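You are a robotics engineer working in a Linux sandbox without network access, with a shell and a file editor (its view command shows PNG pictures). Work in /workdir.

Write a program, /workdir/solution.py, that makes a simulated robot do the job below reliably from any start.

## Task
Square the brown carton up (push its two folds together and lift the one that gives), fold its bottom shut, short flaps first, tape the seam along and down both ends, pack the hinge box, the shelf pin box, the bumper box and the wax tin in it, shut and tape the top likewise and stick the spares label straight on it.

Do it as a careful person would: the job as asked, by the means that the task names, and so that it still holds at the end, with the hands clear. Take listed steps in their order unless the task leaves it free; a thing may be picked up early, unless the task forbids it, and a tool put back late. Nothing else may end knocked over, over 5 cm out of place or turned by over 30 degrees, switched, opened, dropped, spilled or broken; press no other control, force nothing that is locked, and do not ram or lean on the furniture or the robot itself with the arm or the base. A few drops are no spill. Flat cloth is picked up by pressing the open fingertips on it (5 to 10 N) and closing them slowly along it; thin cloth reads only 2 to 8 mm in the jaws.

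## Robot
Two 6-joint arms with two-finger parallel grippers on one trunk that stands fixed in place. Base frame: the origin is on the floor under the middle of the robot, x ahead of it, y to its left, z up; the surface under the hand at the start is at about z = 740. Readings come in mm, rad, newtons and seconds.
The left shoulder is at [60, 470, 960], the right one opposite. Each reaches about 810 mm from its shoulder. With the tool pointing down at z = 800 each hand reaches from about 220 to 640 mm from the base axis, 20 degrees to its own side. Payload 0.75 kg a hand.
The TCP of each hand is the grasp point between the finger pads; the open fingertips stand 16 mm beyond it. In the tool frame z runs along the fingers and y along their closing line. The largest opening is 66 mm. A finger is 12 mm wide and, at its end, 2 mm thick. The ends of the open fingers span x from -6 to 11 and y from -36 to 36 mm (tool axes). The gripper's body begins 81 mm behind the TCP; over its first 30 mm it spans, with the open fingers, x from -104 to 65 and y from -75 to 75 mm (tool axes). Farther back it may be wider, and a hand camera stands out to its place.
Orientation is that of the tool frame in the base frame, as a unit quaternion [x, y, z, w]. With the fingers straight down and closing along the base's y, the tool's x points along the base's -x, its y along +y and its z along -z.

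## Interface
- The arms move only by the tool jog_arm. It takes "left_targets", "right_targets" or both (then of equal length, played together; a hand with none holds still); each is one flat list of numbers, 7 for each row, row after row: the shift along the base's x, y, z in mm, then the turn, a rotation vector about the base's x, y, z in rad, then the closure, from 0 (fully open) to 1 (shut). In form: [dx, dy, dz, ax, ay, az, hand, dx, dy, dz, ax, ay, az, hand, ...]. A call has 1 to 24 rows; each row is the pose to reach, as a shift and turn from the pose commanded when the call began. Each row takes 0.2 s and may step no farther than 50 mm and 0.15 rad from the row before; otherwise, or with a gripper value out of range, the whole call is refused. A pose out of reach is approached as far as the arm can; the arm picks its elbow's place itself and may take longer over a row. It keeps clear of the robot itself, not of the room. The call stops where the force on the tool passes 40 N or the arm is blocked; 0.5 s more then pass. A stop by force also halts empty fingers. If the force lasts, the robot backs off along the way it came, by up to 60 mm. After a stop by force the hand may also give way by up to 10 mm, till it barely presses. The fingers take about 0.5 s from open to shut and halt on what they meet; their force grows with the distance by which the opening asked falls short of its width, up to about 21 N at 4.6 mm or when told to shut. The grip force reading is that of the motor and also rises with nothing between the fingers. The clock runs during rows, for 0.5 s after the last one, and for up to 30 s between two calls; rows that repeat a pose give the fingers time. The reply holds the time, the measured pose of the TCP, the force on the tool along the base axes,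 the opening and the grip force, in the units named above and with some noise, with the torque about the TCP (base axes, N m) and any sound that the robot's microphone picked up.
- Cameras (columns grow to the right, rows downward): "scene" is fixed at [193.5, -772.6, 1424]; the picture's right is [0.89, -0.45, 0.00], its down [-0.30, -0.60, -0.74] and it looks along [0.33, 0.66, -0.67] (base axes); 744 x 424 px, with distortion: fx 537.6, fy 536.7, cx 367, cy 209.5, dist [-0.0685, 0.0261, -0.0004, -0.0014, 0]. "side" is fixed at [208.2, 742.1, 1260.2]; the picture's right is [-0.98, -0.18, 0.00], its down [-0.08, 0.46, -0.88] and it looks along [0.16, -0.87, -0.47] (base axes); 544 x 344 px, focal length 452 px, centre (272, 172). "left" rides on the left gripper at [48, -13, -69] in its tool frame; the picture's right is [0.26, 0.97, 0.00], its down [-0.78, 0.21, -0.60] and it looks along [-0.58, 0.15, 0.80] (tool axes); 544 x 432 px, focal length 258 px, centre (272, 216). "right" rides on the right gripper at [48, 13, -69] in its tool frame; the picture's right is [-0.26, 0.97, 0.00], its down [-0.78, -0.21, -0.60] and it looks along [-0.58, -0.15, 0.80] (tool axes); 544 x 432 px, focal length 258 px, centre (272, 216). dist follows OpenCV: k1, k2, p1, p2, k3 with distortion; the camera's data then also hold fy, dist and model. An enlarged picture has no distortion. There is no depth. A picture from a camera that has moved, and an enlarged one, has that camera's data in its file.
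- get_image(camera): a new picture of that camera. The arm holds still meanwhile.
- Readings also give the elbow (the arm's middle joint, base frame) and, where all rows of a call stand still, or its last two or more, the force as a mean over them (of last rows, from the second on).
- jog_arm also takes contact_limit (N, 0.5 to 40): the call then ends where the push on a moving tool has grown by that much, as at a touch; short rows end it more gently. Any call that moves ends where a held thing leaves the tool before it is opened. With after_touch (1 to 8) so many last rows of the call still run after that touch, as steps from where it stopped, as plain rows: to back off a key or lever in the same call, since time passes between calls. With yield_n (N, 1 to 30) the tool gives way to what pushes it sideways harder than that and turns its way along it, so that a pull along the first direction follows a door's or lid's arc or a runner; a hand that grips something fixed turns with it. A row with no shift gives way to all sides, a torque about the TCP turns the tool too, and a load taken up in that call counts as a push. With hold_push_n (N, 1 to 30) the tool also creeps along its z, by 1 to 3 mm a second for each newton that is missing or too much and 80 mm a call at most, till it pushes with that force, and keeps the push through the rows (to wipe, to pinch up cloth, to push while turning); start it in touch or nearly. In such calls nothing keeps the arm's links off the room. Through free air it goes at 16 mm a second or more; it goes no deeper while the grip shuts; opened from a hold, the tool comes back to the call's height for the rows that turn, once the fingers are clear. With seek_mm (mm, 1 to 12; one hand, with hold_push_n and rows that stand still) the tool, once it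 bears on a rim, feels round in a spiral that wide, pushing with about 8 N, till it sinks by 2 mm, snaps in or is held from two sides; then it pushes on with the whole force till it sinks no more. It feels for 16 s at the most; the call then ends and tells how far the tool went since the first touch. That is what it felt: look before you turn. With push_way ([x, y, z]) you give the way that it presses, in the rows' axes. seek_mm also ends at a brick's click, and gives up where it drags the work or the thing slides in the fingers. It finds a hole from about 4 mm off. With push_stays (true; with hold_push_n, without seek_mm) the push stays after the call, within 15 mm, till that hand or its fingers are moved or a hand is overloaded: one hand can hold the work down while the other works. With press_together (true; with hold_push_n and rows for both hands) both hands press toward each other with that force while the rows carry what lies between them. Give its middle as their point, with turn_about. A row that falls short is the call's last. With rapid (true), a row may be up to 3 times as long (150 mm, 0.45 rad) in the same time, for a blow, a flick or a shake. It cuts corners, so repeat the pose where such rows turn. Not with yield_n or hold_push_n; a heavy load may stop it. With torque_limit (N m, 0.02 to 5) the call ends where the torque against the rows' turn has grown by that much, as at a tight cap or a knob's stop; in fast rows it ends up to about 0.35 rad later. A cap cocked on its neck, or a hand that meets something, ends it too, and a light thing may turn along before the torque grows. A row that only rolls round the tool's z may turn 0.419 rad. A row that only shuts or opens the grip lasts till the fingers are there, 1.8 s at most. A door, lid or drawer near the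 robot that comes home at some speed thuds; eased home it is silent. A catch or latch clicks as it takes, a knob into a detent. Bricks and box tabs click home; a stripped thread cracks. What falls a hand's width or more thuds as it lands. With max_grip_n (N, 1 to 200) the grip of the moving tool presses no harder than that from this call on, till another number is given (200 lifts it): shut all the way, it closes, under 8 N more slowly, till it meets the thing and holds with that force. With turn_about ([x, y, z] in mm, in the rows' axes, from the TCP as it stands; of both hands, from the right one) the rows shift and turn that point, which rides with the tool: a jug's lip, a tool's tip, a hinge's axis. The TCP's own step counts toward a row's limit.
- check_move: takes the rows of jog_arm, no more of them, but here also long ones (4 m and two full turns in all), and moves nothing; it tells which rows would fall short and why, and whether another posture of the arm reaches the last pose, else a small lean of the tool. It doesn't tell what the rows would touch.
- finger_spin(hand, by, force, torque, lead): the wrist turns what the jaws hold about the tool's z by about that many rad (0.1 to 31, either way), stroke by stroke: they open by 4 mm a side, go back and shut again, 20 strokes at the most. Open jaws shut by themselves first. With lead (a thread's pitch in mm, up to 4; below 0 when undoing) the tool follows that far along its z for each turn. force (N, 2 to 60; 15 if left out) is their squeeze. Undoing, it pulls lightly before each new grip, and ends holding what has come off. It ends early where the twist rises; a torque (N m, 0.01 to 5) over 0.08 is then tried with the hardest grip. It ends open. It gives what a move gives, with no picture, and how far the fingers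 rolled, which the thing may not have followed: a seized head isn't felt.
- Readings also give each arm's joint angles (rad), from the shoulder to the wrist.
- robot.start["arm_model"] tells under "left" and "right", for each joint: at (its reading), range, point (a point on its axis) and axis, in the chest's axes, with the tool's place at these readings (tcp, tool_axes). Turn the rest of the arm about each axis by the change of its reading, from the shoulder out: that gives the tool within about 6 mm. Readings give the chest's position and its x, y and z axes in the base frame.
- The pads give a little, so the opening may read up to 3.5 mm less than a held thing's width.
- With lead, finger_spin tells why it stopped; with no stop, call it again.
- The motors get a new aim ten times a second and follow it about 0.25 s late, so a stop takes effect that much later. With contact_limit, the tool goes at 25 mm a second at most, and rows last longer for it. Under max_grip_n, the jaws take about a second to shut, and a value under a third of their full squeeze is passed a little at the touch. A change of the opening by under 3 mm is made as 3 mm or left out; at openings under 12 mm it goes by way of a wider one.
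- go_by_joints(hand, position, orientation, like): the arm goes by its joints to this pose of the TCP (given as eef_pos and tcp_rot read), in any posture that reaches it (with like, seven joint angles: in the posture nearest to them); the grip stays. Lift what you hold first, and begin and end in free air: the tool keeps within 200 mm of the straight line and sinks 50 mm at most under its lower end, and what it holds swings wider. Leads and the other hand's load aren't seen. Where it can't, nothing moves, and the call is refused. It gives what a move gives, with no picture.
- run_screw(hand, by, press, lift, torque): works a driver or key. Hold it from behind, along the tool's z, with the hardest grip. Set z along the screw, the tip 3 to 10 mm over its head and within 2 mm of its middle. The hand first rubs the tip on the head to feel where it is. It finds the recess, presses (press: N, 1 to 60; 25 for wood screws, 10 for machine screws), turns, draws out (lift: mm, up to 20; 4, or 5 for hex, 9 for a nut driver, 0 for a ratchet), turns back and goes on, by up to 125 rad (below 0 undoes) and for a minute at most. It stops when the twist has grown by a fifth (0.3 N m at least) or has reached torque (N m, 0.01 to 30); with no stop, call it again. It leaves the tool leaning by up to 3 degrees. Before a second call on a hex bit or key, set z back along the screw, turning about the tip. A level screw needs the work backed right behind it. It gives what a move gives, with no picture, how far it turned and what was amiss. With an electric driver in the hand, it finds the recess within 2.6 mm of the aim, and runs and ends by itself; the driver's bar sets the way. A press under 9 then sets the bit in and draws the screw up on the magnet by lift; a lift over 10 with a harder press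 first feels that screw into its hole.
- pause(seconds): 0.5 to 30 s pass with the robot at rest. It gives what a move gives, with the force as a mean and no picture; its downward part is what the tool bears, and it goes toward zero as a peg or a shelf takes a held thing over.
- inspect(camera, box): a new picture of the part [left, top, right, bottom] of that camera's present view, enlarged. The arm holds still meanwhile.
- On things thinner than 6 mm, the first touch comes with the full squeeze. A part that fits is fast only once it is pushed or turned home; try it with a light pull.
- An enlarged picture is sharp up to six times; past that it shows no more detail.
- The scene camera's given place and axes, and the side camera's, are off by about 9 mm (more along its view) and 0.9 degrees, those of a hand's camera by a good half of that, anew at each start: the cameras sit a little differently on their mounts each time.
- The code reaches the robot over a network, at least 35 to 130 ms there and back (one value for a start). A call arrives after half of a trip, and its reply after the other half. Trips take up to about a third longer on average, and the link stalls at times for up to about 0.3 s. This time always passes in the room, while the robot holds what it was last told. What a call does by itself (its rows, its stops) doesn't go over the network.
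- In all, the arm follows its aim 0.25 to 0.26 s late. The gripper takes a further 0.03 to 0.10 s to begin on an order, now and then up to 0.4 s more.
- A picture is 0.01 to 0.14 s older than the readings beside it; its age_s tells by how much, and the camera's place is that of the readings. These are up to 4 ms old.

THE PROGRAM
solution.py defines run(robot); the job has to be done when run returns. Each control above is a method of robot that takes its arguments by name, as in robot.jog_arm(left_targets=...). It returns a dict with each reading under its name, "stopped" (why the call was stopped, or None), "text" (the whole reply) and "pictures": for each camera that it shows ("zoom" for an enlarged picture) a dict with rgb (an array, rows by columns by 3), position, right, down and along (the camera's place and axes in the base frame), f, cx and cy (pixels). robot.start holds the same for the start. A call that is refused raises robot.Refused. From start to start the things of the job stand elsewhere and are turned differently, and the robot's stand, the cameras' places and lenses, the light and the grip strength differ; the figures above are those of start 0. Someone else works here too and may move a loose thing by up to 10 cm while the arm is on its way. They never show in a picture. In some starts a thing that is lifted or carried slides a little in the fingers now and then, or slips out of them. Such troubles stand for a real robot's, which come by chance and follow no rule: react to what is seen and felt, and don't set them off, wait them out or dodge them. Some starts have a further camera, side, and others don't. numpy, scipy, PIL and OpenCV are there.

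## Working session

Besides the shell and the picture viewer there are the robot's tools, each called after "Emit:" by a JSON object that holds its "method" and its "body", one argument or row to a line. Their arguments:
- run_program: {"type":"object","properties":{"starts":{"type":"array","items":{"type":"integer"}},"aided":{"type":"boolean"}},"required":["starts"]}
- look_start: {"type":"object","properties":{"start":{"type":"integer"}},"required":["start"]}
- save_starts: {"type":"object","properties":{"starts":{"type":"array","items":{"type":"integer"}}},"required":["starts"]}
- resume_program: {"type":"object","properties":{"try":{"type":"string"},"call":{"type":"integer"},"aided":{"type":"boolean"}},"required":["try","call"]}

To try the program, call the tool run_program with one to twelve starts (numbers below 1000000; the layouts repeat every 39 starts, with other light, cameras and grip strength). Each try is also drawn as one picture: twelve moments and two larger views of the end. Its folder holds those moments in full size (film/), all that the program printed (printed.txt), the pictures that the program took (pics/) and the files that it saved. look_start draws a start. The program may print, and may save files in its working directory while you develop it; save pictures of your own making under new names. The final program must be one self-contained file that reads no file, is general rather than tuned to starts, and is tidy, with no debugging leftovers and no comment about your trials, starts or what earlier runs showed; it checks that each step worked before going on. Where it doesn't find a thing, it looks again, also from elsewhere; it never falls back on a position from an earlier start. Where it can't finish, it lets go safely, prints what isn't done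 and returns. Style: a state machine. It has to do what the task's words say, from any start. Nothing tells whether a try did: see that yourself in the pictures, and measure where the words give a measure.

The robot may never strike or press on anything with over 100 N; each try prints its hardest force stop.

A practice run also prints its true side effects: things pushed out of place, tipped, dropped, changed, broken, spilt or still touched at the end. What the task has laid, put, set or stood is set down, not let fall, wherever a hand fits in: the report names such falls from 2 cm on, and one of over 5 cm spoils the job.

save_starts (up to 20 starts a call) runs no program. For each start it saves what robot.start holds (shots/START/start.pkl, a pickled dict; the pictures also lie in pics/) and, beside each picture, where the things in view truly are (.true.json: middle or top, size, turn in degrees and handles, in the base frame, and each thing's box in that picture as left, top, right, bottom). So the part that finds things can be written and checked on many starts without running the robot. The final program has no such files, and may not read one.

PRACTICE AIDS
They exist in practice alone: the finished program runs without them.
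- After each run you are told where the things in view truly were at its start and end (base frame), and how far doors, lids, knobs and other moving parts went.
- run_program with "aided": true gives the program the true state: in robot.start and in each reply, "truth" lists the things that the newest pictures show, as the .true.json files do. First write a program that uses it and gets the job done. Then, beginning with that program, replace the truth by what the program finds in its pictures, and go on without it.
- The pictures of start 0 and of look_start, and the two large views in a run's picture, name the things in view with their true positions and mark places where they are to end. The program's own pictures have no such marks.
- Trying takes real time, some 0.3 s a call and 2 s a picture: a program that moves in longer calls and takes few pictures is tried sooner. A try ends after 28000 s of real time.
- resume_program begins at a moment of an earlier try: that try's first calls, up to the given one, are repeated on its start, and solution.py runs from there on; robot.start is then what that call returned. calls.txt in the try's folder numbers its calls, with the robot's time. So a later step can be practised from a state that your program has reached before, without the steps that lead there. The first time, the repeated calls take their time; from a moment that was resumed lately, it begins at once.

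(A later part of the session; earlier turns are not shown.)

```bash
cd /workdir && cat src/d_worker.py src/z_job.py
```

```text
# ------------------------------------------------------- moving among things

class Worker(Rig):
    """The robot with what it knows of the things around it."""

    PARK = vec(0, -0.1, 1.5, 0, 1.75, 0)

    def __init__(self, robot):
        super().__init__(robot)
        self.things = []
        self.rest = None  # how a thing stands that has tipped over

    def obstacles(self, *without):
        things = [thing for thing in (*self.things, self.rest) if thing and thing.place is not None and thing not in without]
        return [TRUNK, *(box for thing in things for box in thing.boxes())]

    def other_arm(self, hand):
        arm = self.arms[LEFT if hand == RIGHT else RIGHT]
        return [Box.spanning((-115, 65), (-75, 75), (-240, -60)).moved(*arm.pose()),
                Box.spanning((-25, 20), (-50, 50), (-60, 16)).moved(*arm.pose())]

    def clearance(self, hand, Q, boxes, grip=None):
        """For each posture: how far the hand, its load and the forearm stay from boxes, and the hand's body from the table."""
        arm = self.arms[hand]
        local = np.vstack([arm.carried, finger_points(66 * (1 - (arm.grip if grip is None else grip))), HAND_BODY])
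        hands, forearms = [], []
        for q in Q:
            p, R = arm.pose(q)
            hands.append(p + local @ R.T)
            forearms.append(np.linspace(*arm.chain(q + arm.errors[:6])[2][2:4], 7))
        hands = np.array(hands)
        return np.min([distances(hands, boxes).min(1), distances(np.array(forearms), boxes).min(1) - 45,
                       hands[:, -len(HAND_BODY):, 2].min(1) - TABLE], axis=0)

    def rate(self, hand, way, boxes=(), grip=None, start=None):
        """The best joint track along a way, and a mark: 1 is comfortable, 0 is the limit of what can be done."""
        arm, poses = self.arms[hand], dense(way)
        best = -9.0, None
        for q in arm.solutions(*poses[0]) if start is None else [start]:
            Q = arm.track(poses, q)
            mark = min(arm.margin(Q) / 0.15, 1)
            if mark > 0 and boxes:
                mark = min(mark, self.clearance(hand, Q, boxes, grip).min() / 10)
            mark -= 0.01 * np.abs(q - arm.q).sum()
            if mark > best[0]:
                best = mark, Q
        return best

    def choose(self, options, ways_of, boxes=(), grip=None, least=-0.1):
        """The first option that is comfortable for all hands that it gives a way, else the best; and the postures to begin in."""
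        best = least, None, None
        for option in options:
            mark, postures = 1, {}
            for h, way in ways_of(option).items():
                own, Q = self.rate(h, way, boxes, grip)
                mark = min(mark, own)
                if mark <= best[0]:
                    break
                postures[h] = Q[0]
            else:
                best = mark, option, postures
            if mark > 0.85:
                break
        if best[2] is None:
            raise Failure("the hands find no way to do this step")
        return best[1:]

    def raised(self, hand, q, height):
        """A posture above this one, drawn toward the shoulder as far as the reach demands."""
        arm = self.arms[hand]
        p, R = arm.pose(q)
        for back in (0, 40, 80, 120):
            Q = arm.track(dense([(p, R), (p + height * EZ + back * unit((arm.shoulder - p) * (1, 1, 0)), R)]), q)
            if arm.margin(Q) > 0:
                return Q[-1]
        return q

    def route(self, hand, goal):
        """Postures that lead to a goal clear of everything."""
        arm, boxes = self.arms[hand], [TOP, *self.obstacles(), *self.other_arm(hand)]
        wanted = min(22, self.clearance(hand, [arm.q, goal], boxes).min() - 2)
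        best = -np.inf, None
        for up, down, via in ((0, 0, 0), (0, 80, 0), (80, 0, 0), (80, 80, 0), (0, 160, 0), (160, 0, 0), (160, 160, 0),
                              (0, 0, 1), (100, 100, 1), (240, 240, 0), (200, 200, 1)):
            route = [*[self.raised(hand, arm.q, up)] * (up > 0), *[self.PARK] * via,
                     *[self.raised(hand, goal, down)] * (down > 0), goal]
            room = self.clearance(hand, arm.between([arm.q, *route]), boxes).min()
            if room >= wanted:
                return route
            best = max(best, (room, route), key=lambda item: item[0])
        if best[0] < min(0, wanted - 5):
            raise Failure(f"the {hand} arm finds no free way")
        return best[1]

    def travel(self, goals, grip=None):
        """Bring the arms into postures through free air."""
        for h in goals:
            if grip is not None:
                self.arms[h].grip = grip
        if goals:
            self.sweep({h: self.route(h, q) for h, q in goals.items()})

    def view(self, hand):
        return View(self.arms[hand], self.robot.get_image(camera=hand)["pictures"][hand], self.opening(hand))

    def look(self, target, distance, sights):
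        """Pictures of a target; each hand takes the first of its sights (azimuth, tilt) that it can."""
        goals = {}
        for h, options in sights.items():
            options = itertools.product(options, (distance, 0.85 * distance, 1.15 * distance), (0, 180, 90, -90))
            goals |= self.choose(options, lambda o: {h: [eye(target, o[1], *o[0], o[2])]},
                                 [TOP, *self.obstacles(), *self.other_arm(h)], 0)[1]
        self.travel(goals, 0)
        return [self.view(h) for h in sights]

    def park(self, *hands):
        self.travel({h: self.PARK for h in hands if np.abs(self.arms[h].q - self.PARK).max() > 0.1})

    def withdraw(self, hand):
        """Take a hand straight up, if it is down among the things."""
        arm = self.arms[hand]
        height = TABLE + 260 - arm.pose()[0][2]
        if height > 0:
            self.lift_off({hand: []})
            self.move({hand: [arm.pose(self.raised(hand, arm.q, min(height, 130)))]}, 20)

    def heard(self, sound):
        return sum(line.count(sound) for line in self.reply["text"].splitlines() if line.startswith("heard"))

    def wait(self, seconds):
        self.read(self.robot.pause(seconds=seconds))


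# --------------------------------------------------------------------- the job

class Job(Labelling):
    """The state machine. A state does one step and returns the next state; most return to `assess`."""

    MOST_STEPS, MOST_FAILURES = 200, 6

    def work(self):
        state = self.calibrate
        for _ in range(self.MOST_STEPS):
            state = self.step(state)
            if state is None:
                return
            if max(self.failures.values(), default=0) >= self.MOST_FAILURES:
                break
        self.give_up()

    def step(self, state):
        """Run a state. Whatever goes wrong in it, a refused call included, leads to `recover`."""
        try:
            return state()
        except Exception as failure:
            print(f"{state.__name__}: {failure}")
            self.failures[state.__name__] += 1
            self.progress = None
            return self.recover

    def assess(self):
        """Go on with the step that the carton needs. If that is the one just done, it has not worked."""
        state = self.needed()
        progress = state.__name__, len(self.packed), self.carton.across
        if progress == self.progress:
            self.failures[state.__name__] += 1
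        elif progress not in self.reached:
            self.failures.clear()
        self.progress = progress
        self.reached.add(progress)
        return state

    def needed(self):
        carton = self.carton
        if self.bench is None:
            return self.lay_out
        if self.flat.place is not None:
            return self.clear
        if self.label.stuck:
            return self.finish
        if self.gun.astray and self.failures["fetch_gun"] < 4:
            return self.fetch_gun
        views = self.see_carton()
        if self.sealed:
            return self.fetch_label
        if carton.lying:
            if carton.floored or carton.shear > 84 - self.failures["square"]:
                return self.stand
            return self.see_goods if self.failures["square"] else self.square
        if carton.across:
            return self.spin
        if (np.abs(carton.place - (*self.station, 0)) > (16, 16, 6)).any() and self.failures["shift"] < 2:
            return self.shift
        self.failures["shift"] = 0
        if carton.floored and self.unpacked():
            return self.flare if carton.long.max() > -30 else self.pack
        if carton.long.min() < 78:
            return self.fold_short if carton.short.min() < 85 else self.fold_long
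        self.tape = carton.taped(views) | (carton.credit >= 1)
        if not self.tape[:9].all():
            return self.hold_seam
        if not self.tape.all():
            return self.spin
        self.sealed = carton.floored
        return self.fetch_label if self.sealed else self.roll

    def recover(self):
        """After a failure: put down what the hands still hold, take them out of the work, and go on from what is to be seen."""
        if self.views or self.table is None:
            return self.calibrate
        if self.label.hold is not None:
            self.withdraw(RIGHT)
            return self.stick_label
        if self.gun.hold is not None or self.carrying:
            hand, thing, hold = self.carrying[:3] if self.carrying else (RIGHT, self.gun, self.gun.hand())
            self.grip({hand: 1}, max_grip_n=16 if self.carrying else 200)
            self.wait(1)
            if self.has(hand, thing) if self.carrying else self.has_gun():
                self.withdraw(hand)
                return self.put_back if self.carrying else self.return_gun
            p, R = held(self.pose(hand), inverse(hold))
            self.arms[hand].unload()
            self.gun.astray |= thing is self.gun
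            self.lost, thing.place, self.gun.hold, self.carrying = thing, vec(*p[:2], heading(R[:, 0])), None, None
        for h, arm in self.arms.items():
            if arm.grip == 1 and self.opening(h) > 1.5:
                self.grip({h: closure(self.opening(h) + 25)}, max_grip_n=200)
            arm.unload()
            self.withdraw(h)
        for h in (*HANDS, LEFT):
            with suppress(Failure):
                self.park(h)
        return self.seek if self.lost else self.assess

    def seek(self):
        """Find the thing that has been moved or has slipped, and see whether it has tipped over."""
        thing = self.lost
        if self.carton.place is not None:
            with suppress(Failure):
                self.see_carton()
        self.find(thing)
        if thing in self.goods and self.carton.floored and (np.abs(thing.place - self.carton.place)[:2] < (85, 120)).all():
            self.stow(thing)
        elif thing in (self.gun, *self.goods) and (rest := self.see_rest(thing)):
            self.failures["topple"] += self.rest is not None
            self.gun.astray |= thing is self.gun
            if self.failures["topple"] < 4:
                self.rest = rest
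                return self.topple
        self.lost = self.rest = None
        return self.assess

    def finish(self):
        """Make sure that the label lies on the carton, and take the hands away."""
        self.make_way(RIGHT)
        skew = self.label_skew()
        self.park(RIGHT)
        print(f"The carton is packed, taped and labelled; the label is {abs(skew):.0f} degrees off the seam.")

    def give_up(self):
        """Put down what can be put down, take the hands away, and say what is left."""
        def park():
            self.park(*HANDS)

        if (state := self.step(self.recover)) in (self.return_gun, self.put_back):
            self.step(state)
        self.step(park)
        carton = self.carton
        done = {"squaring the carton up": carton.place is not None and carton.shear > 79,
                "shutting and taping the bottom": carton.floored or self.tape.all(),
                **{f"packing the {good.name}": good in self.packed for good in self.goods},
                "shutting and taping the top": self.sealed,
                "sticking the label on": False}
        print("Not done:", ", ".join(step for step in done if not done[step]))


def run(robot):
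    Job(robot).work()
```

```bash
cd /workdir && cat src/h_tape.py; sed -n '/^class Gun/,/^class Carton/p' src/c_world.py
```

```text
# --------------------------------------------------------------------- taping

class Taping(Folding):
    """The states that lay the tape. A strip runs up the right wall and past the middle of the seam."""

    GUN_WAYS = tuple(itertools.product((0, 4, -4, 8, -8), (0, 8, 16, 24)))  # how far the hand is twisted and leans back

    def hold_seam(self):
        """Set the left hand astride the seam."""
        way = [self.on_seam(LEFT, 0, 85, 70), self.on_seam(LEFT, 0, 55, 8), self.on_seam(LEFT, 0, 55)]
        self.travel(self.choose([0], lambda _: {LEFT: way})[1], 0)
        self.place({LEFT: way[1]}, 3)
        self.move({LEFT: way[2:]}, 4, {LEFT: [ZERO, -18 * EZ]})
        return self.check_seam

    def gun_swings(self, place, hold, back):
        """The hand's way as the gun is tipped up on its nose at a place. A hand that leans back has less far to reach."""
        nose, way = held(self.gun.pose(place), (Gun.NOSE, np.eye(3))), []
        pivot = hold[:3] + self.gun.hand(hold)[1] @ Gun.PIVOT
        about = rz(180 * self.gun.upturned)
        for swing, rise in np.linspace((back, 0), (hold[3], min(hold[3] - back, 73)), 5):
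            tipped = held(nose, (-ry(rise) @ Gun.NOSE, ry(rise)))
            way.append(held(held(tipped, self.gun.hand((*pivot, swing))), (-about @ Gun.PIVOT, about)))
        return way

    def check_seam(self):
        self.see_carton([RIGHT])
        if self.carton.long.min() < 82:
            raise Failure("the long flaps are not held down")
        return self.fetch_gun

    def fetch_gun(self):
        """Take the gun by its handle. Gripped lightly, its nose stays down as it is lifted, so it swings in the jaws.

        An upturned gun is drawn up by the handle's end till it hangs, and can then be laid down on its other side."""
        gun, arm = self.gun, self.arms[RIGHT]
        hold = Gun.HANGING if gun.upturned else Gun.HOLD

        def way(option):
            twist, back = option
            poses = self.gun_swings(gun.place, hold + (0, 0, 0, 1), back)
            poses = [shifted(poses[0], 150 * EZ), shifted(poses[0], 50 * EZ), *poses, shifted(poses[-1], 60 * EZ)]
            return [(p, rz(twist) @ R) for p, R in poses]

        if gun.astray and all(self.rate(RIGHT, way(option), self.obstacles(gun), 0.1)[0] < 0 for option in self.GUN_WAYS):
            return self.tow_gun
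        for _ in range(3):
            option, postures = self.choose(self.GUN_WAYS, lambda option: {RIGHT: way(option)}, self.obstacles(gun), 0.1)
            self.travel(postures, 0.1)
            if self.confirm(gun, self.view(RIGHT)):
                break
        else:
            raise Failure("the tape gun does not stay in its place")
        self.reach(RIGHT, gun, lambda: way(option))
        *swing, up = way(option)[3:]
        self.grip({RIGHT: 1}, max_grip_n=11)
        if not self.has_gun():
            self.lost = gun
            raise Failure("the tape gun is not in the grip")
        if gun.home is None or not gun.astray and np.linalg.norm((gun.place - gun.home)[:2]) > 30:
            gun.home = gun.place
        gun.place, gun.hold, arm.load = None, hold, 2 * EZ
        gun.overturn(False)
        self.move({RIGHT: swing}, 18)
        self.grip({RIGHT: 1}, max_grip_n=200)
        arm.load = 3 * EZ
        self.move({RIGHT: [up]}, 18)
        return self.return_gun if gun.astray else self.lay_tape

    def tow_gun(self):
        """Slide the gun under the fingertips toward its home, as the hand cannot take it where it has fallen."""
        gun = self.gun
        hub, goal = (gun.shape(*place)[1].mean(0) for place in (gun.place, gun.home))
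        move = (goal - hub) * min(1, 140 / np.linalg.norm(goal - hub))

        def way(option):
            touch = tip_at(hub, lean(rz(option[1]) @ EX, option[0]), 3.5)
            return {RIGHT: [shifted(touch, 70 * EZ), touch, shifted(touch, move), shifted(touch, move + 40 * EZ)]}

        option, postures = self.choose(itertools.product((0, 12, 24), range(-180, 180, 45)), way, self.obstacles(gun), 1)
        _, touch, there, _ = way(option)[RIGHT]
        self.travel(postures, 1)
        self.place({RIGHT: shifted(touch, 8 * EZ)})
        self.slide(RIGHT, touch, there, 9)
        self.lost, gun.place = gun, gun.place + move
        return self.seek

    def has_gun(self):
        return 16 < self.opening(RIGHT) < 27

    def check_gun(self):
        """Bring up to date how the gun sits in the jaws."""
        if not self.has_gun():
            raise Failure("the tape gun has left the grip")
        if self.gun.hold[3] < Gun.HANGING[3]:
            self.gun.refit_hold(self.view(RIGHT))
        p, R = self.gun.hand()
        self.arms[RIGHT].carried = (np.vstack([box.points(35) for box in self.gun.bulk[1:]]) - p) @ R

    def roller_at(self, y, z, slant=None, swing=0):
        """The hand's pose with the roller at y and so high over the flaps; at the wall the gun lies as level as the table allows."""
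        roller = self.carton.point(0, y, 52.5 + z)
        if slant is None:
            slant = min(78, 60.2 + np.degrees(np.arcsin(np.clip((roller[2] - TABLE - 57) / 120, -1, 1))))
        R = self.carton.pose()[1] @ rx(slant) @ np.column_stack([-EZ, -EY, -EX])
        return held((roller - R @ Gun.ROLLER, R), self.gun.hand(self.gun.hold + vec(0, 0, 0, swing)))

    def press_on(self, pieces, spot_of, way, forces):
        """Press the roller on one piece after another until tape is heard to come off; returns how often it was.

        The tries vary in force, in place and in the gun's angle, and the one that worked last comes first.
        Between them the roller is eased, as rolling under load drags the carton along."""
        tries, rips = list(zip(forces, itertools.cycle((0, 6)), (0, 0, 0, -3, 3, 0, -5, 5))), 0
        for piece in pieces:
            for force, shift, swing in tries:
                spot = spot_of(*Carton.PIECES[piece], shift, swing)
                self.move({RIGHT: [shifted(spot, -3 * way), spot, spot]}, 4, {RIGHT: np.outer((0, 0, 0.6, 1), force * way)})
                if self.heard("rip"):
                    tries.sort(key=lambda other: other != (force, shift, swing))
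                    rips += 1
                    break
        return rips

    def lay_tape(self):
        carton, at, toward = self.carton, self.roller_at, self.carton.pose()[1][:, 1]
        bare = {i: piece for i, piece in enumerate(Carton.PIECES[:10]) if not self.tape[i]}
        wall, seam = {i: z for i, (_, z) in bare.items() if z}, {i: y for i, (y, z) in bare.items() if not z}
        self.check_gun()
        way = [at(-215, 30, 45), at(-175, -42), at(-136, -42), at(-136, -10), at(-112, 28, 15), at(14, 13, 15)]
        self.travel(self.choose([0], lambda _: {RIGHT: way}, [TRUNK])[1])
        astray = (self.on_seam(LEFT, 0, 55)[0] - self.pose(LEFT)[0]) * EX
        self.move({LEFT: [shifted(self.arms[LEFT].aim, astray / 2 - 2 * EZ)]}, 2, {LEFT: -24 * EZ})
        if wall:
            self.check_gun()
            self.move({RIGHT: [at(-175, min(wall.values()))]}, 20)
            self.place({RIGHT: at(-146, min(wall.values()))})
            rips = self.press_on(wall, lambda _, z, shift, swing: at(-136, z - 2 + shift, None, swing), toward,
                                 (4.5, 4.5, 6, 6, 6, 7.5, 7.5, 7.5))
            carton.credit[list(wall)] += 0.35 + 0.7 * rips / len(wall)  # on a wall in the shade, the sound tells more than the look
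            carton.place[:2] += toward[:2] * np.clip((self.pose(RIGHT)[0] - self.arms[RIGHT].aim[0]) @ toward - 1, 0, 20)
            self.move({RIGHT: [at(-152, max(wall.values()) + 5), at(-150, 0), at(-140, 30, 45)]}, 15)
        if seam:
            self.move({RIGHT: [at(min(seam.values()), 30, 15)]}, 15)
            self.check_gun()
            self.place({RIGHT: at(min(seam.values()) - 2, 21, 15)}, step=5)
            self.press_on(seam, lambda y, _, shift, swing: at(y - 2 + shift, 13, 15, swing), -EZ, (6, 7, 9, 9, 9, 13, 11, 11))
            carton.credit[list(seam)] += 0.35
            self.move({RIGHT: [shifted(self.pose(RIGHT), 30 * EZ), at(-20, 140, 15)]}, 22)
        self.move({RIGHT: [at(-200, 100, 15)]}, 25)
        return self.return_gun

    def return_gun(self):
        """Set the gun's nose down, and lay it over on its side where it was."""
        gun, arm = self.gun, self.arms[RIGHT]
        self.check_gun()

        def way(option):
            twist, back = option
            poses = self.gun_swings(gun.home + vec(0, 0, twist), gun.hold, back)[::-1]
            return {RIGHT: [shifted(poses[0], 70 * EZ), *poses]}

        option, postures = self.choose(self.GUN_WAYS, way, [TRUNK])
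        self.travel(postures)
        self.check_gun()
        self.move({RIGHT: way(option)[RIGHT][1:]}, 15, free=False)
        gun.place, gun.hold = gun.home + vec(0, 0, option[0]), None
        arm.unload()
        self.move({RIGHT: [arm.aim]}, free=False)
        self.grip({RIGHT: 0.2})
        self.move({RIGHT: [shifted(arm.aim, 150 * EZ)]})
        gun.astray = True
        self.confirm(gun, self.view(RIGHT))
        gun.astray = np.linalg.norm((gun.place - gun.home)[:2]) > 28 or abs(wrap(gun.place[2] - gun.home[2], 360)) > 20
        self.withdraw(LEFT)
        return self.assess
class Gun(Thing):
    """The tape gun. It lies on its side, with its x from the handle to the roller."""

    HANDLE = corners((-149, -23.5), (-28.5, -7.5), (14, 44))
    ROLL = (37.5, 9)
    RED = {False: [HANDLE, drum(*ROLL, 36.5, (54,))],  # upturned, its plate hides most of the hub
           True: [np.minimum(HANDLE, (-36, 0, 42)), np.minimum(drum(41, -50, 37, (57,)), (99, -65, 99))]}
    ROLLER, NOSE = vec(141.5, -50.5, 29), vec(153.5, -50.5, 0)
    HOLD, HANGING = vec(-58, -18, 17, 49), vec(-139, -18, 21, 90)  # for taping, and for turning it over
    PIVOT = vec(7, 0, 11)  # the point of the tool frame about which it swings in the jaws

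    def __init__(self):
        bulk = [Box.spanning((-153, -20), (-30, -7), (0, 46)), Box.spanning((-30, 154), (-63, -10), (0, 58)),
                *(Box(vec(*self.ROLL, 29), rz(a), vec(54, 22, 29)) for a in range(0, 180, 45))]
        super().__init__("tape gun", self.RED[False], (("red",), ()), bulk, range(0, 360, 10), ((220, 720), (-800, -250)))
        self.home, self.astray = None, False  # astray: the robot has left it elsewhere than at its home
        self.hold = None  # while it is held: where the jaws are on it, and how far it has swung down in them
        self.upturned = False
        self.whole = [self.HANDLE, drum(*self.ROLL, 54, (5, 53))], (("red", "tape"), ("dark",))
        self.middle, self.narrow_sides = vec(*self.ROLL, 29), (111, 40, -90)

    def overturn(self, upturned):
        self.upturned, self.solids = upturned, self.RED[upturned]

    def search(self, views, table, near=None):
        """After a fall it may lie either way up and either way round its handle: what accounts for the most red counts."""
        if not self.astray:
            return super().search(views, table, near)
        known, found = self.place, [(0, self.place, self.upturned)]
        for upturned in (False, True):
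            self.place = known
            self.overturn(upturned)
            if super().search(views, table, near):
                for start in (self.place, self.place + rz(self.place[2]) @ vec(-180, -36, 180)):
                    self.refit(views, [start])
                    red = sum(view.total(self.shape(*self.place), view.evidence(*self.colours)) for view in views)
                    found.append((red, self.place, upturned))
        red, self.place, upturned = max(found, key=lambda item: item[0])
        self.overturn(upturned)
        return red > 0

    def hand(self, hold=None):
        """The pose of the holding hand in the gun's frame."""
        *point, swing = self.hold if hold is None else hold
        return vec(*point), ry(-swing) @ rz(180) @ DOWN

    def refit_hold(self, view):
        """Take over how the gun sits in the jaws from the holding hand's view, if that shows it well.

        The swing shows only faintly, so it is drawn toward the one that the gun was given."""
        handle, both = view.evidence(("red",), ("dark",)), view.evidence(("red", "tape"), ("dark", "card"))

        def shape(hold):
            p, R = held(view.arm.pose(view.q), inverse(self.hand(hold)))
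            return [p + points @ R.T for points in self.whole[0]]

        def score(hold):
            return view.total(shape(hold)[:1], handle) + view.total(shape(hold), both) - 100 * abs(hold[3] - self.HOLD[3])

        starts = [vec(*self.hold[:3], swing) for swing in (self.HOLD[3], self.hold[3], 20, 40, 60)]
        hold = climb(score, max(starts, key=score), (4, 1, 4, 4))[0]
        if view.total(shape(hold)[:1], handle) > 0.6 * view.total(shape(hold)[:1], np.abs(handle)) + 500:
            self.hold = hold


class Carton:
```

```bash
cd /workdir && cat dev.py; echo ------; cat e.py; echo ------; cat e0.py; cat mk.sh; sed -n 120,140p runs/142_start213/calls.txt; ls runs/142_start213/film
```

```text
import pickle,time,os
np.set_printoptions(precision=1,suppress=True,linewidth=220)
_log=[]; _trace=[]
def print(*a):
    if LOUD: __import__('builtins').print(*a); return
    if not _log: _log.append(open('log.txt','w'))
    _log[0].write(' '.join(map(str,a))+'\n'); _log[0].flush()
LOUD=__name__=='solution' and 'dry' in ''.join(__import__('sys').argv[:1]) or __import__('sys').argv[:1]==['x']
class Counted:
    def __init__(s,robot,n): s.r,s.n,s.start,s.Refused,s.truth,s.fresh,s.clock=robot,n,robot.start,robot.Refused,{},set(),0
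    def __getattr__(s,k):
        if k=='r' or k.startswith('__'): raise AttributeError(k)
        f=getattr(s.r,k)
        def g(**a):
            r=f(**a); s.n+=1; s.clock=r.get('clock',s.clock)
            if r.get('truth'): s.fresh={t['name'] for t in r['truth']}; s.truth.update({t['name']:t for t in r['truth']})
            if r.get('stopped'): print('  #%d STOP'%s.n,r['stopped'][:130])
            for l in r.get('text','').split('\n'):
                if l.startswith('heard'): print('  #%d'%s.n,l[:90])
            return r
        return g
def part(b,n): return b.robot.truth.get('brown carton '+n)
def cstate(b):
    o=[]
    for n,t in sorted(b.robot.truth.items()):
        if n not in b.robot.fresh: continue
        if n=='brown carton' and t['tilt']%90>2 and t['tilt']%90<88: o.append('tilt%.0f'%t['tilt'])
        elif n.startswith('brown carton') and 'now' in t and (n.endswith('left wall') or abs(t['now'])>2.5 and 'flap' in n): o.append(''.join(w[0] if w!='bottom' else 'B' for w in n.split()[2:])+f"={t['now']:.0f}")
    try:
        l,r=vec(*part(b,'left wall')['centre']),vec(*part(b,'right wall')['centre'])
        if l[1]<r[1]: l,r=r,l
        o.insert(0,'c%s y%.1f'%(((l+r)/2).round().astype(int).tolist(),heading(l-r)-90))
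    except TypeError: pass
    return ' '.join(o)
def pr(b,tag='',hs=HANDS,extra=''):
    print('  #%d'%b.robot.n,tag,*['%s%s F%s'%(h[0],(b.pose(h)[0]).round().astype(int).tolist(),b.force(h).round().astype(int).tolist()) for h in hs],cstate(b),extra)
TRUE={'tape gun':'red tape gun'}
def compare(b,thing):
    t=b.robot.truth.get(TRUE.get(thing.name,thing.name))
    if thing.name=='flat carton' and 'brown carton' in b.robot.truth:
        t=dict(b.robot.truth['brown carton']); a=np.radians(t['yaw']); t['centre']=vec(*t['centre'])+85*vec(np.cos(a),np.sin(a),0)
    if t is None or thing.place is None: return '%s %s'%(thing.name,thing.place)
    return '%s %s err %s %.0f'%(thing.name.split()[0],thing.place.round().astype(int).tolist(),(thing.place[:2]-t['centre'][:2]).round(1),0 if len(thing.yaws)==1 else wrap(thing.place[2]-t['yaw'],90))
def unfold(b,views):
    "the right wall, top and left wall of a shut carton, rectified from each view"
    c=b.carton
    if c.lying or c.long.min()<75: return
    S=np.arange(-230,230.); X=np.arange(-95,95.); p,R=c.pose()
    g=np.dstack(np.broadcast_arrays(X[:,None],np.clip(S,-123.8,123.8)[None],52.5-np.maximum(abs(S)-123.8,0)[None]))
    print('   taped',''.join('.#'[int(k)] for k in c.taped(views)))
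    im=np.vstack([v.from_above(v.rgb,p+g@R.T) for v in views]); im[:5,10::20]=255
    cv2.imwrite('top_%d.png'%b.robot.n,im[...,::-1])
def dump(name,views,*rest):
    views=[copy.copy(v) for v in views]
    for v in views: v.shares,v.known,v.lit=None,{},None
    pickle.dump((views,*rest),open(name,'wb'))
class Dev(Job):
    VERBOSE=(); now=''; SPLIT={}
    def read(s,reply):
        r=super().read(reply)
        if hasattr(s.robot,'n') and 'left_opening' in reply and not LOUD:
            if not _trace: _trace.append(open('trace.txt','w'))
            I=lambda v:','.join(str(int(round(x))) for x in v); o=[]
            for h in getattr(s,'moved',HANDS):
                p,R=s.pose(h); t=getattr(s,'target',{}).get(h)
                o.append('%s[%s]%s F[%s] o%.0f'%(h[0],I(p),'' if t is None else ' e[%s]'%I(p-s.arms[h].pose(t)[0]),I(s.force(h)),s.opening(h)))
            T=s.robot.truth; name=s.carrying[1].name if getattr(s,'carrying',0) else 'red tape gun' if getattr(s,'gun',0) and s.gun.hold is not None else 'spares label' if 'label' in s.now else getattr(s,'watch','')
            _trace[0].write('#%d %s %s %s %s\n'%(s.robot.n,s.now,' '.join(o),cstate(s),'%s%s[%s] y%.0f t%.0f'%('' if name in s.robot.fresh else '~',name[:5],I(T[name]['centre']),T[name].get('yaw',0),T[name].get('tilt',0)) if name in T else '')); _trace[0].flush()
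        return r
    def follow(s,tracks,*a,**k):
        s.target={h:Q[-1] for h,Q in tracks.items()}; s.tracks=tracks
        try: return super().follow(tracks,*a,**k)
        finally: s.target=s.tracks={}
    def play(s,commands,**k):
        s.moved=list(commands); n=len(next(iter(commands.values()))); step=s.SPLIT.get(s.now,n)
        if step>=n: return super().play(commands,**k)
        T=getattr(s,'tracks',{})
        for i in range(0,n,step):
            s.target={h:Q[min(i+step,len(Q))-1] for h,Q in T.items()}; super().play({h:Q[i:i+step] for h,Q in commands.items()},**k)
    def see_carton(s,*a,**k):
        c0=copy.copy(s.carton),s.former; look=s.look; s.look=lambda *a,**k:(setattr(s,'last',look(*a,**k)) or s.last)
        try: v=super().see_carton(*a,**k); unfold(s,v); return v
        finally:
            del s.look; dump('see_%d.pkl'%s.robot.n,s.last,c0,s.table,cstate(s))
            c=s.carton; print('  #%d seen'%s.robot.n,c.place,'sh %.0f'%c.shear,c.short.round(),c.long.round(),np.round(getattr(s,'marks',0),2).tolist(),'| true',cstate(s))
    def pack(s):
        g=s.unpacked()[0]
        try: return super().pack()
        finally:
            if g in s.packed: print('  packed',compare(s,g),s.robot.truth[g.name]['centre'],s.robot.truth[g.name].get('tilt'))
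    def stick_label(s):
        try: return super().stick_label()
        finally: print('  label in hand',getattr(s.label,'debug',0),s.robot.truth.get('spares label'))
    def confirm(s,thing,view,*a):
        s.watch=TRUE.get(thing.name,thing.name); r=super().confirm(thing,view,*a); print('  #%d confirm'%s.robot.n,r,compare(s,thing)); return r
    def check_gun(s):
        v=s.view; s.view=lambda h:(s.kept.append(v(h)) or s.kept[-1]); s.kept=[]
        try: super().check_gun()
        finally:
            del s.view; t=s.robot.truth.get('red tape gun')
            if t and s.kept:
                p,R=held(s.pose(RIGHT),inverse(s.gun.hand())); print('  #%d hold'%s.robot.n,s.gun.hold,'centre err',p+R@vec(0,0,29)-t['centre'],'tilt %.0f/%.0f yaw %.0f/%.0f'%(np.degrees(np.arccos(R[2,2])),t['tilt'],heading(R[:,0]),t['yaw']))
                pickle.dump((s.kept[-1],t,s.gun.hold),open('gun_%d.pkl'%s.robot.n,'wb'))
            s.kept=[]
    def move(s,ways,*a,**k):
        r=super().move(ways,*a,**k)
        if s.now in s.VERBOSE: pr(s,'',list(ways))
        return r
class Any(pickle.Unpickler):
    def find_class(s,m,n): return globals()[n] if m in('<run_path>','solution') else type(n,(),{}) if m=='__main__' else super().find_class(m,n)
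def register():
    import sys,types
    sys.modules.setdefault(__name__,types.ModuleType(__name__)).__dict__.update(globals())
def defaults(b):
    register()
    f=Job(type('R',(),{'start':b.reply})())
    for k,v in f.__dict__.items(): b.__dict__.setdefault(k,v)
    for n in ('carton','gun','feeder','label'):
        for k,v in getattr(f,n).__dict__.items(): getattr(b,n).__dict__.setdefault(k,v)
    for g,h in zip(b.goods,f.goods):
        for k,v in h.__dict__.items(): g.__dict__.setdefault(k,v)
def start(robot,ck=None):
    if ck:
        import glob
        n,state,d=Any(open(glob.glob('/workdir/runs/%s*/ck_%s.pkl'%ck)[0],'rb')).load()
        b=Dev.__new__(Dev); b.__dict__.update(d); b.robot=Counted(robot,n); b.progress=None; defaults(b); b.read(robot.start)
        if robot.start.get('truth'): b.robot.truth={t['name']:t for t in robot.start['truth']}
        return b,getattr(b,state)
    register(); b=Dev(Counted(robot,0)); return b,b.calibrate
def save(b,state):
    d={k:v for k,v in b.__dict__.items() if k not in('robot','last') and not callable(v)}; d['reply']={k:v for k,v in d['reply'].items() if k!='pictures'}
    pickle.dump((b.robot.n,state.__name__,d),open('ck_%d.pkl'%b.robot.n,'wb'))
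def drive(b,state,stop=(),most=110,catch=True):
    while state and (most:=most-1)>=0:
        b.now=state.__name__
        if b.now not in('calibrate','survey'): save(b,state)
        print('== #%d t=%.0f cpu %.0f %s'%(b.robot.n,b.robot.clock,time.process_time(),b.now))
        if b.now in stop: break
        if b.now=='lay_out': print('  ',' | '.join(compare(b,t) for t in b.things if t is not b.carton),'front',b.table.front)
        state=b.step(state) if catch else state()
        if max(b.failures.values(),default=0)>=b.MOST_FAILURES: b.give_up(); break
        if b.now=='lay_out': print('   station',b.station,'bench',b.bench)
def surveyed(robot):
    "skip the calibration on a start that has one on file"
    import glob
    for f in glob.glob('/workdir/v/sv*.pkl'):
        n,state,d=Any(open(f,'rb')).load()
        if np.abs(vec(*d['reply']['left_joint angles'])-robot.start['left_joint angles']).max()<.01 and np.abs(vec(*d['reply']['right_joint angles'])-robot.start['right_joint angles']).max()<.01:
            b=Dev.__new__(Dev); b.__dict__.update(d); b.robot=Counted(robot,0); b.read(robot.start); b.now=''; defaults(b)
            for a in b.arms.values(): b.rebase(a)
            b.park(*HANDS); return b,b.lay_out
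def true_gun(b):
    "true roller place in the true carton's frame, slant and cant"
    from scipy.optimize import least_squares
    t=b.robot.truth['red tape gun']; c=vec(*t['centre']); h=vec(*t['handles'][0])-c
    p0,R0=held(b.pose(RIGHT),inverse(b.gun.hand()))
    def res(r):
        R=turn(r)@R0
        return [*(R@vec(-86.5,-18,0)*0+R@HV-h),(np.degrees(np.arccos(R[2,2]))-t['tilt'])*1.5,*(r*2)]
    R=turn(least_squares(res,ZERO).x)@R0
    C,yaw=true_carton(b); Y=rz(yaw); Rc=Y.T@R
    return (c+R@(Gun.ROLLER-vec(0,0,29))-C)@Y-52.5*EZ,np.degrees(np.arctan2(Rc[1,0],-Rc[2,0])),np.degrees(np.arcsin(Rc[2,2])),np.degrees(np.arcsin(Rc[1,2]))
HV=vec(-94,-18,0)
def true_carton(b):
    "true centre and yaw of a standing carton from the parts in view"
    T=b.robot.truth; best=None
    for p,q,o in (('',' back wall',0),(' left wall',' right wall',90),(' front bottom flap',' back bottom flap',0),(' front top flap',' back top flap',0),(' left bottom flap',' right bottom flap',90)):
        p,q='brown carton'+p,'brown carton'+q
        if p in T and q in T and (best is None or not best[0]) and abs(T[p].get('now',0)-T[q].get('now',0))*('flap' in p)<4:
            u,w=vec(*T[p]['centre']),vec(*T[q]['centre']); f=p in b.robot.fresh and q in b.robot.fresh
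            if best is None or f: best=f,(u+w)/2,wrap(heading(u-w)-o,180)
    if best is None: return b.carton.pose()[0],b.carton.place[2]
    best[1][2]=b.carton.pose()[0][2]
    return best[1:]
def prg(b,tag=''):
    p,R=held(b.pose(RIGHT),inverse(b.gun.hand())); c,Y=b.carton.pose(); tr,s,cant,toe=true_gun(b)
    print('  #%d'%b.robot.n,tag,'est',((p+R@Gun.ROLLER-c)@Y-52.5*EZ).round(),'true',tr.round(),'s%.0f c%.0f t%.0f'%(s,cant,toe),'F',b.force(RIGHT).round(),b.force(LEFT).round()[2],true_carton(b)[0][:2],'%.1f'%true_carton(b)[1])
def tip(b,g,axis,angle,hand=LEFT,where=ZERO):
    "practice set-up: stand a good on a narrow side"
    best=-9,None
    for hold in b.holds(g):
        for s in (1,-1):
            w=b.approach(g,hold); p,R=w[-1]; T=turn(s*np.radians(angle)*R[:,axis])
            loc=np.vstack([(g.solids[0]-hold[0])@hold[1],HAND_BODY,finger_points(66)]); z=(loc@(T@R).T)[:,2]; n=len(g.solids[0])
            gap=z[:n].min()-z.min(); end=vec(*(p+where)[:2],TABLE+4-z.min()),T@R
            way=[*w,shifted(w[-1],70*EZ),shifted(end,50*EZ),end,shifted(end,-70*end[1][:,2]+10*EZ),shifted(end,-70*end[1][:,2]+120*EZ)]
            m,Q=b.rate(hand,way,b.obstacles(g),0); m=min(m,.3)-gap/60
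            if m>best[0]: best=m,hold,way,Q[0],gap
    m,hold,way,q,gap=best; print('  tip mark %.2f gap %.0f'%(m,gap))
    b.travel({hand:q},0); b.confirm(g,b.view(hand)); b.take(hand,g,hold); b.move({hand:way[3:6]},15); b.arms[hand].unload(); b.carrying=None
    b.grip({hand:0},max_grip_n=200); b.move({hand:way[6:]},15); g.place=vec(*way[5][0][:2],0); b.lost=g; b.watch=g.name; b.park(hand)
def spy_rest(b):
    sr=b.see_rest
    def see_rest(t):
        look=b.look; V=[]; b.look=lambda *a,**k:(V.extend(look(*a,**k)) or V[-1:])
        r=sr(t); del b.look; T=b.robot.truth.get(TRUE.get(t.name,t.name)); dump('rest_%d.pkl'%b.robot.n,V,t,T); print('  true',T and (T['centre'],T['yaw'],T['tilt']),'->',r and r.place); return r
    b.see_rest=see_rest
------
def run(robot):
    b,s=start(robot)
    drive(b,s,stop=('fold_long',),most=40)
    print('END failures',dict(+b.failures))
------
def run(robot):
    b,s=start(robot)
    drive(b,s,most=150)
    print('END failures',dict(+b.failures))
#!/bin/bash
cat src/*.py dev.py e.py > solution.py; date +%T
120 256.8 s jog_arm
121 262.2 s jog_arm
122 263.0 s jog_arm
123 263.1 s get_image
124 263.3 s get_image
125 267.5 s jog_arm
126 273.0 s jog_arm
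127 275.0 s jog_arm
128 276.0 s jog_arm
129 277.0 s jog_arm
130 277.8 s jog_arm
131 278.8 s jog_arm
132 280.6 s jog_arm
133 286.1 s jog_arm
134 287.3 s jog_arm
135 290.8 s jog_arm
136 290.9 s get_image
137 291.0 s get_image
138 295.1 s jog_arm
139 300.6 s jog_arm
140 302.4 s jog_arm
00_0s.png
01_18s.png
02_39s.png
03_64s.png
04_87s.png
05_142s.png
06_167s.png
07_203s.png
08_252s.png
09_319s.png
10_379s.png
11_427s.png
```

```bash
cd /workdir && cat src/e_prepare.py
```

```text
# ------------------------------------------------------------ getting ready

class Preparing(Worker):
    """The states that find the things and move the goods about."""

    SURVEY = {  # postures that show the table from many sides
        LEFT: ((0.75, 0.19, 1.22, 0.4, 1.49, 0.61), (-0.1, 0.23, 2.28, 1.41, 1.31, -0.13),
               (0.34, 0.32, 1.9, 1.64, 0.67, 1.56), (1.36, -0.31, 2.4, -0.98, 0.89, 0.16),
               (1.35, 0.79, 0.96, -0.97, 0.92, 2.54), (1, 0.91, 0.7, -0.27, 0.77, 1.64),
               (1.32, 0.79, 0.99, -0.76, 1.37, 0.74), (0.8, 0.68, 0.88, -0.1, 1.52, -0.93),
               (1.6, 0.86, 0.84, -1.1, 1.68, -2.26), (0.53, 0.13, 1.25, 0.3, 1.77, 0.52)),
        RIGHT: ((0.34, -0.04, 1.48, 0.4, 1.7, 0.28), (-0.42, 0.42, 1.91, 1.5, 1.22, 1.64),
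                (0.16, -0.16, 2.52, 1.86, 0.82, 0.3), (0.66, -0.15, 2.5, 1.8, 0.48, -0.72),
                (0.64, 0.06, 2.13, 0.64, 0.36, -1.66), (1.14, 0.82, 0.76, -0.55, 1.58, 0.76),
                (1.31, 0.86, 0.92, -1.05, 1.89, -0.25), (1.28, 0.84, 0.9, -1.21, 1.63, -2.04),
                (1.03, 0.83, 0.79, -0.67, 1.3, -2.56), (-0.06, -0.06, 1.47, 0.05, 1.88, -0.06))}

    def __init__(self, robot):
        super().__init__(robot)
        self.flat, self.carton, self.feeder, self.label, self.gun = Flat(), Carton(), Feeder(), Label(), Gun()
        self.goods = [Good("hinge box", "blue", 100, 52, 40), Good("wax tin", "yellow", 54, 54, 34, True),
                      Good("shelf pin box", "red", 70, 45, 30), Good("bumper box", "green", 75, 48, 25)]
        self.things = [self.flat, self.carton, self.feeder, self.gun, *self.goods]
        self.views, self.points, self.table = [], None, None
        self.failures, self.progress, self.reached = Counter(), None, set()
        self.tape = np.zeros(len(Carton.PIECES), bool)
        self.former = None  # the carton as it was before it was turned
        self.packed, self.sealed = [], False
        self.carrying = None  # the hand, the good, the hold, and where the good was taken
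        self.lost = None  # a thing that is not where it should be
        self.bench = self.station = None  # where the carton is squared up, and where it stands to be shut

    def calibrate(self):
        """Look at the table from many postures, and work the errors of the arms out."""
        self.park(*HANDS)
        change = len(self.views) * vec(0.003, -0.002, 0, 0, 0, 0.003)
        for h in HANDS:
            for q in self.SURVEY[h]:
                self.sweep({h: [vec(*q) + change]})
                self.views.append(self.view(h))
            self.sweep({h: [self.PARK]})
        self.points = calibrate(self.views)
        for h, arm in self.arms.items():
            arm.table_tone = table_tone([view for view in self.views if view.arm is arm])
        return self.survey

    def survey(self):
        self.table = Table(self.views)
        overviews = [self.views[i] for i in (0, 9, -10, -1)]
        things = [self.flat, self.feeder, self.gun, *self.goods]
        for thing in things:
            if not (thing.search(overviews, self.table) or thing.search(self.views, self.table)):
                self.find(thing)
        level(self.arms.values(), self.points, [self.flat, self.feeder, *self.goods])
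        for view in self.views:
            view.settle()
        self.table = Table(self.views)
        for thing in things:
            thing.refit(overviews)
        self.views = []
        return self.lay_out

    def find(self, thing):
        """Look for a thing about where it was last, and then all over the table, from one place after another."""
        if thing.place is not None:
            target = thing.pose()[0]
            for h, tilts in itertools.product(HANDS if target[1] > -100 else HANDS[::-1], ((15, 25, 35), (40, 50))):
                azimuth = heading(self.arms[h].shoulder - target)
                self.make_way(h)
                with suppress(Failure):
                    views = self.look(target, 340, {h: [(azimuth + a, tilt) for tilt in tilts for a in (0, 35, -35)]})
                    if thing.search(views, self.table, near=280):
                        return
        for i in (0, 9, 5, 6):
            views = []
            for h in HANDS:
                self.make_way(h)
                with suppress(Failure):
                    self.travel({h: vec(*self.SURVEY[h][i])}, 0)
                    views.append(self.view(h))
            if views and any(thing.search(part, self.table) for part in (views, views[:1], views[1:])):
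                return
        raise Failure(f"the {thing.name} is not to be found")

    def see_rest(self, thing):
        """Look at a thing from two sides: how it stands, if that is on a narrow side."""
        target = thing.pose()[0] + 20 * EZ
        hand = LEFT if target[1] > -100 else RIGHT
        azimuth, distance, views = heading(self.arms[hand].shoulder - target), 400 if thing is self.gun else 300, []
        self.make_way(hand)
        for turns in ((60, 40, 20), (-60, -40, -20)):
            with suppress(Failure):
                views += self.look(target, distance, {hand: [(azimuth + a, tilt) for a in turns for tilt in (40, 28)]})
        rest = Fallen.seen(thing, views)
        return rest if rest and rest.tipped else None

    def topple(self):
        """Push a thing over that stands on a narrow side. The fingertips follow the arc about its far edge."""
        rest, boxes = self.rest, self.obstacles(self.lost, self.rest)
        foot, axes = rest.pose()

        def swung(side, angle, points):
            edge = foot + side * rest.half * axes[:, 1]
            return edge + (points - edge) @ turn(-side * np.radians(angle) * axes[:, 0]).T

        def room(side):
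            fallen = swung(side, 90, np.vstack([box.points(20) for box in rest.boxes()]))
            return min(distances(fallen, boxes).min(), self.table.inside(fallen).min() + 20, 5)

        def way(option):
            side, azimuth, tilt, hand = option
            back = -side * axes[:, 1]
            touch = foot + (rest.half + 4) * back + (rest.height + 0.7 * min(rest.height, 54)) * EZ
            points = [touch + 18 * back + 90 * EZ, touch + 18 * back, *(swung(side, a, touch) for a in (0, 15, 30, 45, 55))]
            return {hand: [tip_at(p, lean(rz(azimuth) @ back, tilt), 3.5) for p in (*points, points[-1] + 60 * EZ)]}

        sides = sorted((-1, 1) if self.failures["topple"] % 2 else (1, -1), key=room, reverse=True)
        options = itertools.product([side for side in sides if room(side) > min(room(sides[0]), 0) - 15],
                                    (0, 35, -35, 70, -70), (28, 15, 40), HANDS)
        option, postures = self.choose(options, way, boxes, 1)
        side, *_, hand = option
        _, start, *arc, up = way(option)[hand]
        self.make_way(hand)
        self.travel(postures, 1)
        self.place({hand: start}, step=20)
        self.move({hand: arc}, 6)
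        self.move({hand: [up]})
        self.lost.place = vec(*swung(side, 90, foot + rest.height * EZ)[:2], rest.place[2])
        return self.seek

    def confirm(self, thing, view, within=20):
        """Bring a thing's place up to date from a close view; False if it has moved."""
        before = thing.place
        if not (thing.refit([view]) or thing.search([view], self.table, near=130)):
            self.lost = thing
            raise Failure(f"the {thing.name} is not where it was")
        if thing in self.goods and self.flat.place is not None:
            on_flat = distances(thing.boxes()[0].points(20), self.flat.boxes()).min() < -2
            thing.foot = TABLE + 11 * on_flat
            thing.refit([view])
        return np.linalg.norm((thing.place - before)[:2]) < within and abs(wrap(thing.place[2] - before[2], 180)) < within

    def reach(self, hand, thing, way):
        """Lower the open hand round a thing, after a last look that it is still there. way() gives the poses."""
        self.place({hand: way()[1]}, 1.5)
        high = way()[0]
        if not self.confirm(thing, self.view(hand), 9):
            self.move({hand: [high]})
            raise Failure(f"the {thing.name} has been moved")
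        _, above, grasp = way()[:3]
        self.place({hand: above}, 1.5, 1)
        self.move({hand: [blend(above, grasp, 0.3)]}, 15)
        self.move({hand: [grasp]}, 15, contact_limit=14)
        if apart(self.pose(hand), grasp)[0] > 9:
            raise Failure(f"the fingers do not get round the {thing.name}")
        if apart(self.pose(hand), grasp)[0] > 2.5:
            self.move({hand: [grasp]})

    # Moving the goods

    def holds(self, good):
        """Poses of the hand in a good's frame, the upright ones first."""
        for pitch, roll in ((0, 0), (17, 0), (-17, 0), (30, 0), (-27, 0), (43, 0), (17, 12), (17, -12), (35, 12), (35, -12)):
            for yaw in range(0, 360, 30 if good.is_round else 180):
                R = rz(yaw) @ rx(roll) @ lean(-EX, pitch)
                lowest = (finger_points(good.size[1]) @ R.T)[:, 2].min()
                yield max(good.size[2] - 12, 5 - lowest) * EZ, R

    def approach(self, good, hold, place=None):
        grasp = held(good.pose(place), hold)
        return [shifted(grasp, 130 * unit(EZ - grasp[1][:, 2])), shifted(grasp, 44 * EZ), grasp]

    def take(self, hand, good, hold):
        """Grip a good that the hand hovers over."""
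        arm = self.arms[hand]
        arm.grip = 0
        self.reach(hand, good, lambda: self.approach(good, hold))
        self.grip({hand: 1}, max_grip_n=16)
        if not self.has(hand, good):
            self.lost = good
            raise Failure(f"the {good.name} is not in the grip")
        arm.load, arm.carried = 1.2 * EZ, (good.bulk[0].points(25) - hold[0]) @ hold[1]
        self.carrying, good.place, good.foot = (hand, good, hold, good.place), None, TABLE

    def has(self, hand, good):
        return -5 < self.opening(hand) - good.size[1] < 5

    def carry(self, way, step, **options):
        """Move the hand that holds a good, and make sure that it still does."""
        hand, good, *_ = self.carrying
        self.move({hand: way}, step, **options)
        if not self.has(hand, good):
            raise Failure(f"the {good.name} has slipped out of the grip")

    def let_go(self, place, way):
        """Open the hand on its good, which stands at a place, and draw it back along a way."""
        hand, good, *_ = self.carrying
        self.arms[hand].unload()
        self.carrying, good.place = None, vec(*place)
        self.move({hand: [self.arms[hand].aim]}, free=False)
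        self.grip({hand: closure(good.size[1] + 10)}, max_grip_n=200)
        self.move({hand: way}, step=25)

    def carriage(self, good, hold, place, height):
        """The way from where a good is to a place on the table."""
        start, end = held(good.pose(), hold), held(good.pose(place), hold)
        return [start, shifted(start, height * EZ), shifted(end, height * EZ), end]

    def plan_transfer(self, hand, good, places):
        """A hold, a place and a carrying height that bring a good to the first of these places that works."""
        boxes = self.obstacles(good, self.flat)
        best = 0, None
        for hold in self.holds(good):
            mark, Q = self.rate(hand, self.approach(good, hold), boxes, 0)
            if mark <= best[0]:
                continue
            for place in places:
                path = np.linspace(good.bulk[0].moved(*good.pose()).points(25), good.boxes(place)[0].points(25), 12)
                height = next(z for z in (12, 28, 52, 88) if z == 88 or distances(path + z * EZ, self.obstacles(good)).min() > 8)
                way = [*self.carriage(good, hold, place, height), *self.approach(good, hold, place)[1::-1]]
                both = min(mark, self.rate(hand, way, boxes, closure(good.size[1] + 12), Q[-1])[0])
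                if both > best[0]:
                    best = both, (hold, place, height, Q[0])
                if both > min(0.8, mark - 0.1):
                    break
            if best[0] > 0.7:
                break
        return best[1]

    def transfer(self, hand, good, places):
        """Move a good to one of these places; False if this hand cannot."""
        for _ in range(3):
            plan = self.plan_transfer(hand, good, places)
            if not plan:
                return False
            hold, place, height, q = plan
            self.make_way(hand)
            self.travel({hand: q}, 0)
            if self.confirm(good, self.view(hand)):
                break
        else:
            raise Failure(f"the {good.name} does not stay in its place")
        self.take(hand, good, hold)
        self.carry([shifted(self.arms[hand].aim, height * EZ), shifted(held(good.pose(place), hold), height * EZ)], 25)
        self.set_down(place)
        return True

    def set_down(self, place):
        hand, good, hold, _ = self.carrying
        *away, down = self.approach(good, hold, place)
        self.place({hand: shifted(down, 7 * EZ)}, 2.5, 1, step=15)
        self.carry([shifted(down, -EZ)], 4, free=False)
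        self.let_go(place, away[::-1])
        self.confirm(good, self.view(hand))

    def put_back(self):
        """Take the good that is being carried back to where it was."""
        hand, good, hold, origin = self.carrying
        self.withdraw(hand)
        self.make_way(hand)
        self.travel(self.choose([0], lambda _: {hand: self.approach(good, hold, origin)})[1])
        self.carry(self.approach(good, hold, origin)[1:2], 25)
        self.set_down(origin)
        return self.assess

    def make_way(self, hand):
        """Get the other hand out of the way."""
        self.park(LEFT if hand == RIGHT else RIGHT)

    def free_places(self, good, xs, ys, yaws, room=(), without=()):
        """Places on the table where a good fits with room for the fingers, the nearest first."""
        boxes, found = [*self.obstacles(good, *without), *room], []
        reach = good.bulk[0].points(25)
        for place in corners(xs, ys, yaws):
            p, R = good.pose(place)
            if (self.table.inside(p + 0.8 * reach @ R.T).min() > 0 and distances(p + reach @ R.T, boxes).min() > 10
                    and distances(p + corners((-15, 15), (-good.size[1] / 2, good.size[1] / 2), (20,)) @ R.T, boxes).min() > 24):
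                found.append(place)
        return sorted(found, key=lambda place: np.linalg.norm((place - good.place)[:2])
                      + 0.3 * abs(wrap(place[2] - good.place[2], 360)))

    def make_room(self, good, places, keep_off):
        """Move a neighbour away that keeps the fingers from a good, or from the first of the places that it is to go to."""
        x, y = good.size[:2] / 2 + (12, 38)
        room = [Box.spanning((-x, x), (-y, y), (0, 100)).moved(*good.pose(place)) for place in (None, *places[:1])]
        for other in sorted(self.unpacked(), key=lambda other: np.linalg.norm((other.place - good.place)[:2])):
            if other is not good and distances(other.boxes()[0].points(15), room).min() < 0:
                if self.transfer(LEFT, other, self.spare_places(other, room + keep_off)):
                    return True
        return False

    def nudge(self, good):
        """Slide a good under the fingertips to where the fingers get round it."""
        boxes, steps = self.obstacles(good), vec(-140, -110, -85, *range(-60, 61, 15), 85, 110)
        outline = good.boxes()[0].points(15)
        room = min(distances(outline, boxes).min() - 1, 5)

        def helps(place):
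            move = (place - good.place) * (1, 1, 0)
            return (np.linalg.norm(move) > 19 and distances(np.linspace(outline, outline + move, 8), boxes).min() > room
                    and any(self.rate(LEFT, self.approach(good, hold, place), boxes, 0)[0] > 0.8 for hold in list(self.holds(good))[:4]))

        def way(option):
            place, tilt, hand, roll, aside = option
            centre, axes = good.pose()
            back, inner = rz(aside) @ unit((self.arms[hand].shoulder - centre) * (1, 1, 0)), good.size / 2 - 18
            spot = axes @ np.clip(0.7 * tilt * back @ axes, -inner, inner) * (1, 1, 0) + good.size[2] * EZ
            touch, there = (tip_at(p + spot, lean(back, tilt) @ rz(roll), 3.5 + 6 * np.cos(np.radians(roll)) * (tilt > 0))
                            for p in (centre, good.pose(place)[0]))
            return {hand: [shifted(touch, -110 * touch[1][:, 2]), touch, there, shifted(there, 60 * EZ)]}

        places = filter(helps, self.free_places(good, good.place[0] + steps, good.place[1] + steps, [good.place[2]]))
        options = itertools.product(itertools.islice(places, 2), (0, 14, 22, 30, 36), HANDS, (0, 180), (0, 15, -15, 30, -30, 60, -60))
        option, postures = self.choose(options, way, boxes, 1)
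        place, _, hand, *_ = option
        self.make_way(hand)
        self.travel(postures, 0)
        if self.confirm(good, self.view(hand), 9):
            _, touch, there, _ = way(option)[hand]
            self.grip({hand: 1})
            self.place({hand: shifted(touch, 8 * EZ)})
            self.slide(hand, touch, there, 6)
            self.withdraw(hand)
            self.grip({hand: 0})
            good.place = place
            self.confirm(good, self.view(hand))
        return self.assess

    def slide(self, hand, touch, there, force):
        """Press the fingertips on a thing, take it along over the table, and lift them off."""
        self.move({hand: [touch]}, 8, {hand: [ZERO, -force * EZ]})
        self.move({hand: [there]}, 10, {hand: force * (unit(there[0] - touch[0]) / 2 - EZ)})
        self.lift_off({hand: [40 * EZ]})

    def spare_places(self, good, keep_off):
        yaws = [good.place[2]] if good.is_round else range(0, 360, 30)
        return self.free_places(good, np.arange(220, 560, 15), np.arange(35, 440, 15), yaws, keep_off)[:40]

    def unpacked(self):
        return [good for good in self.goods if good not in self.packed]
```

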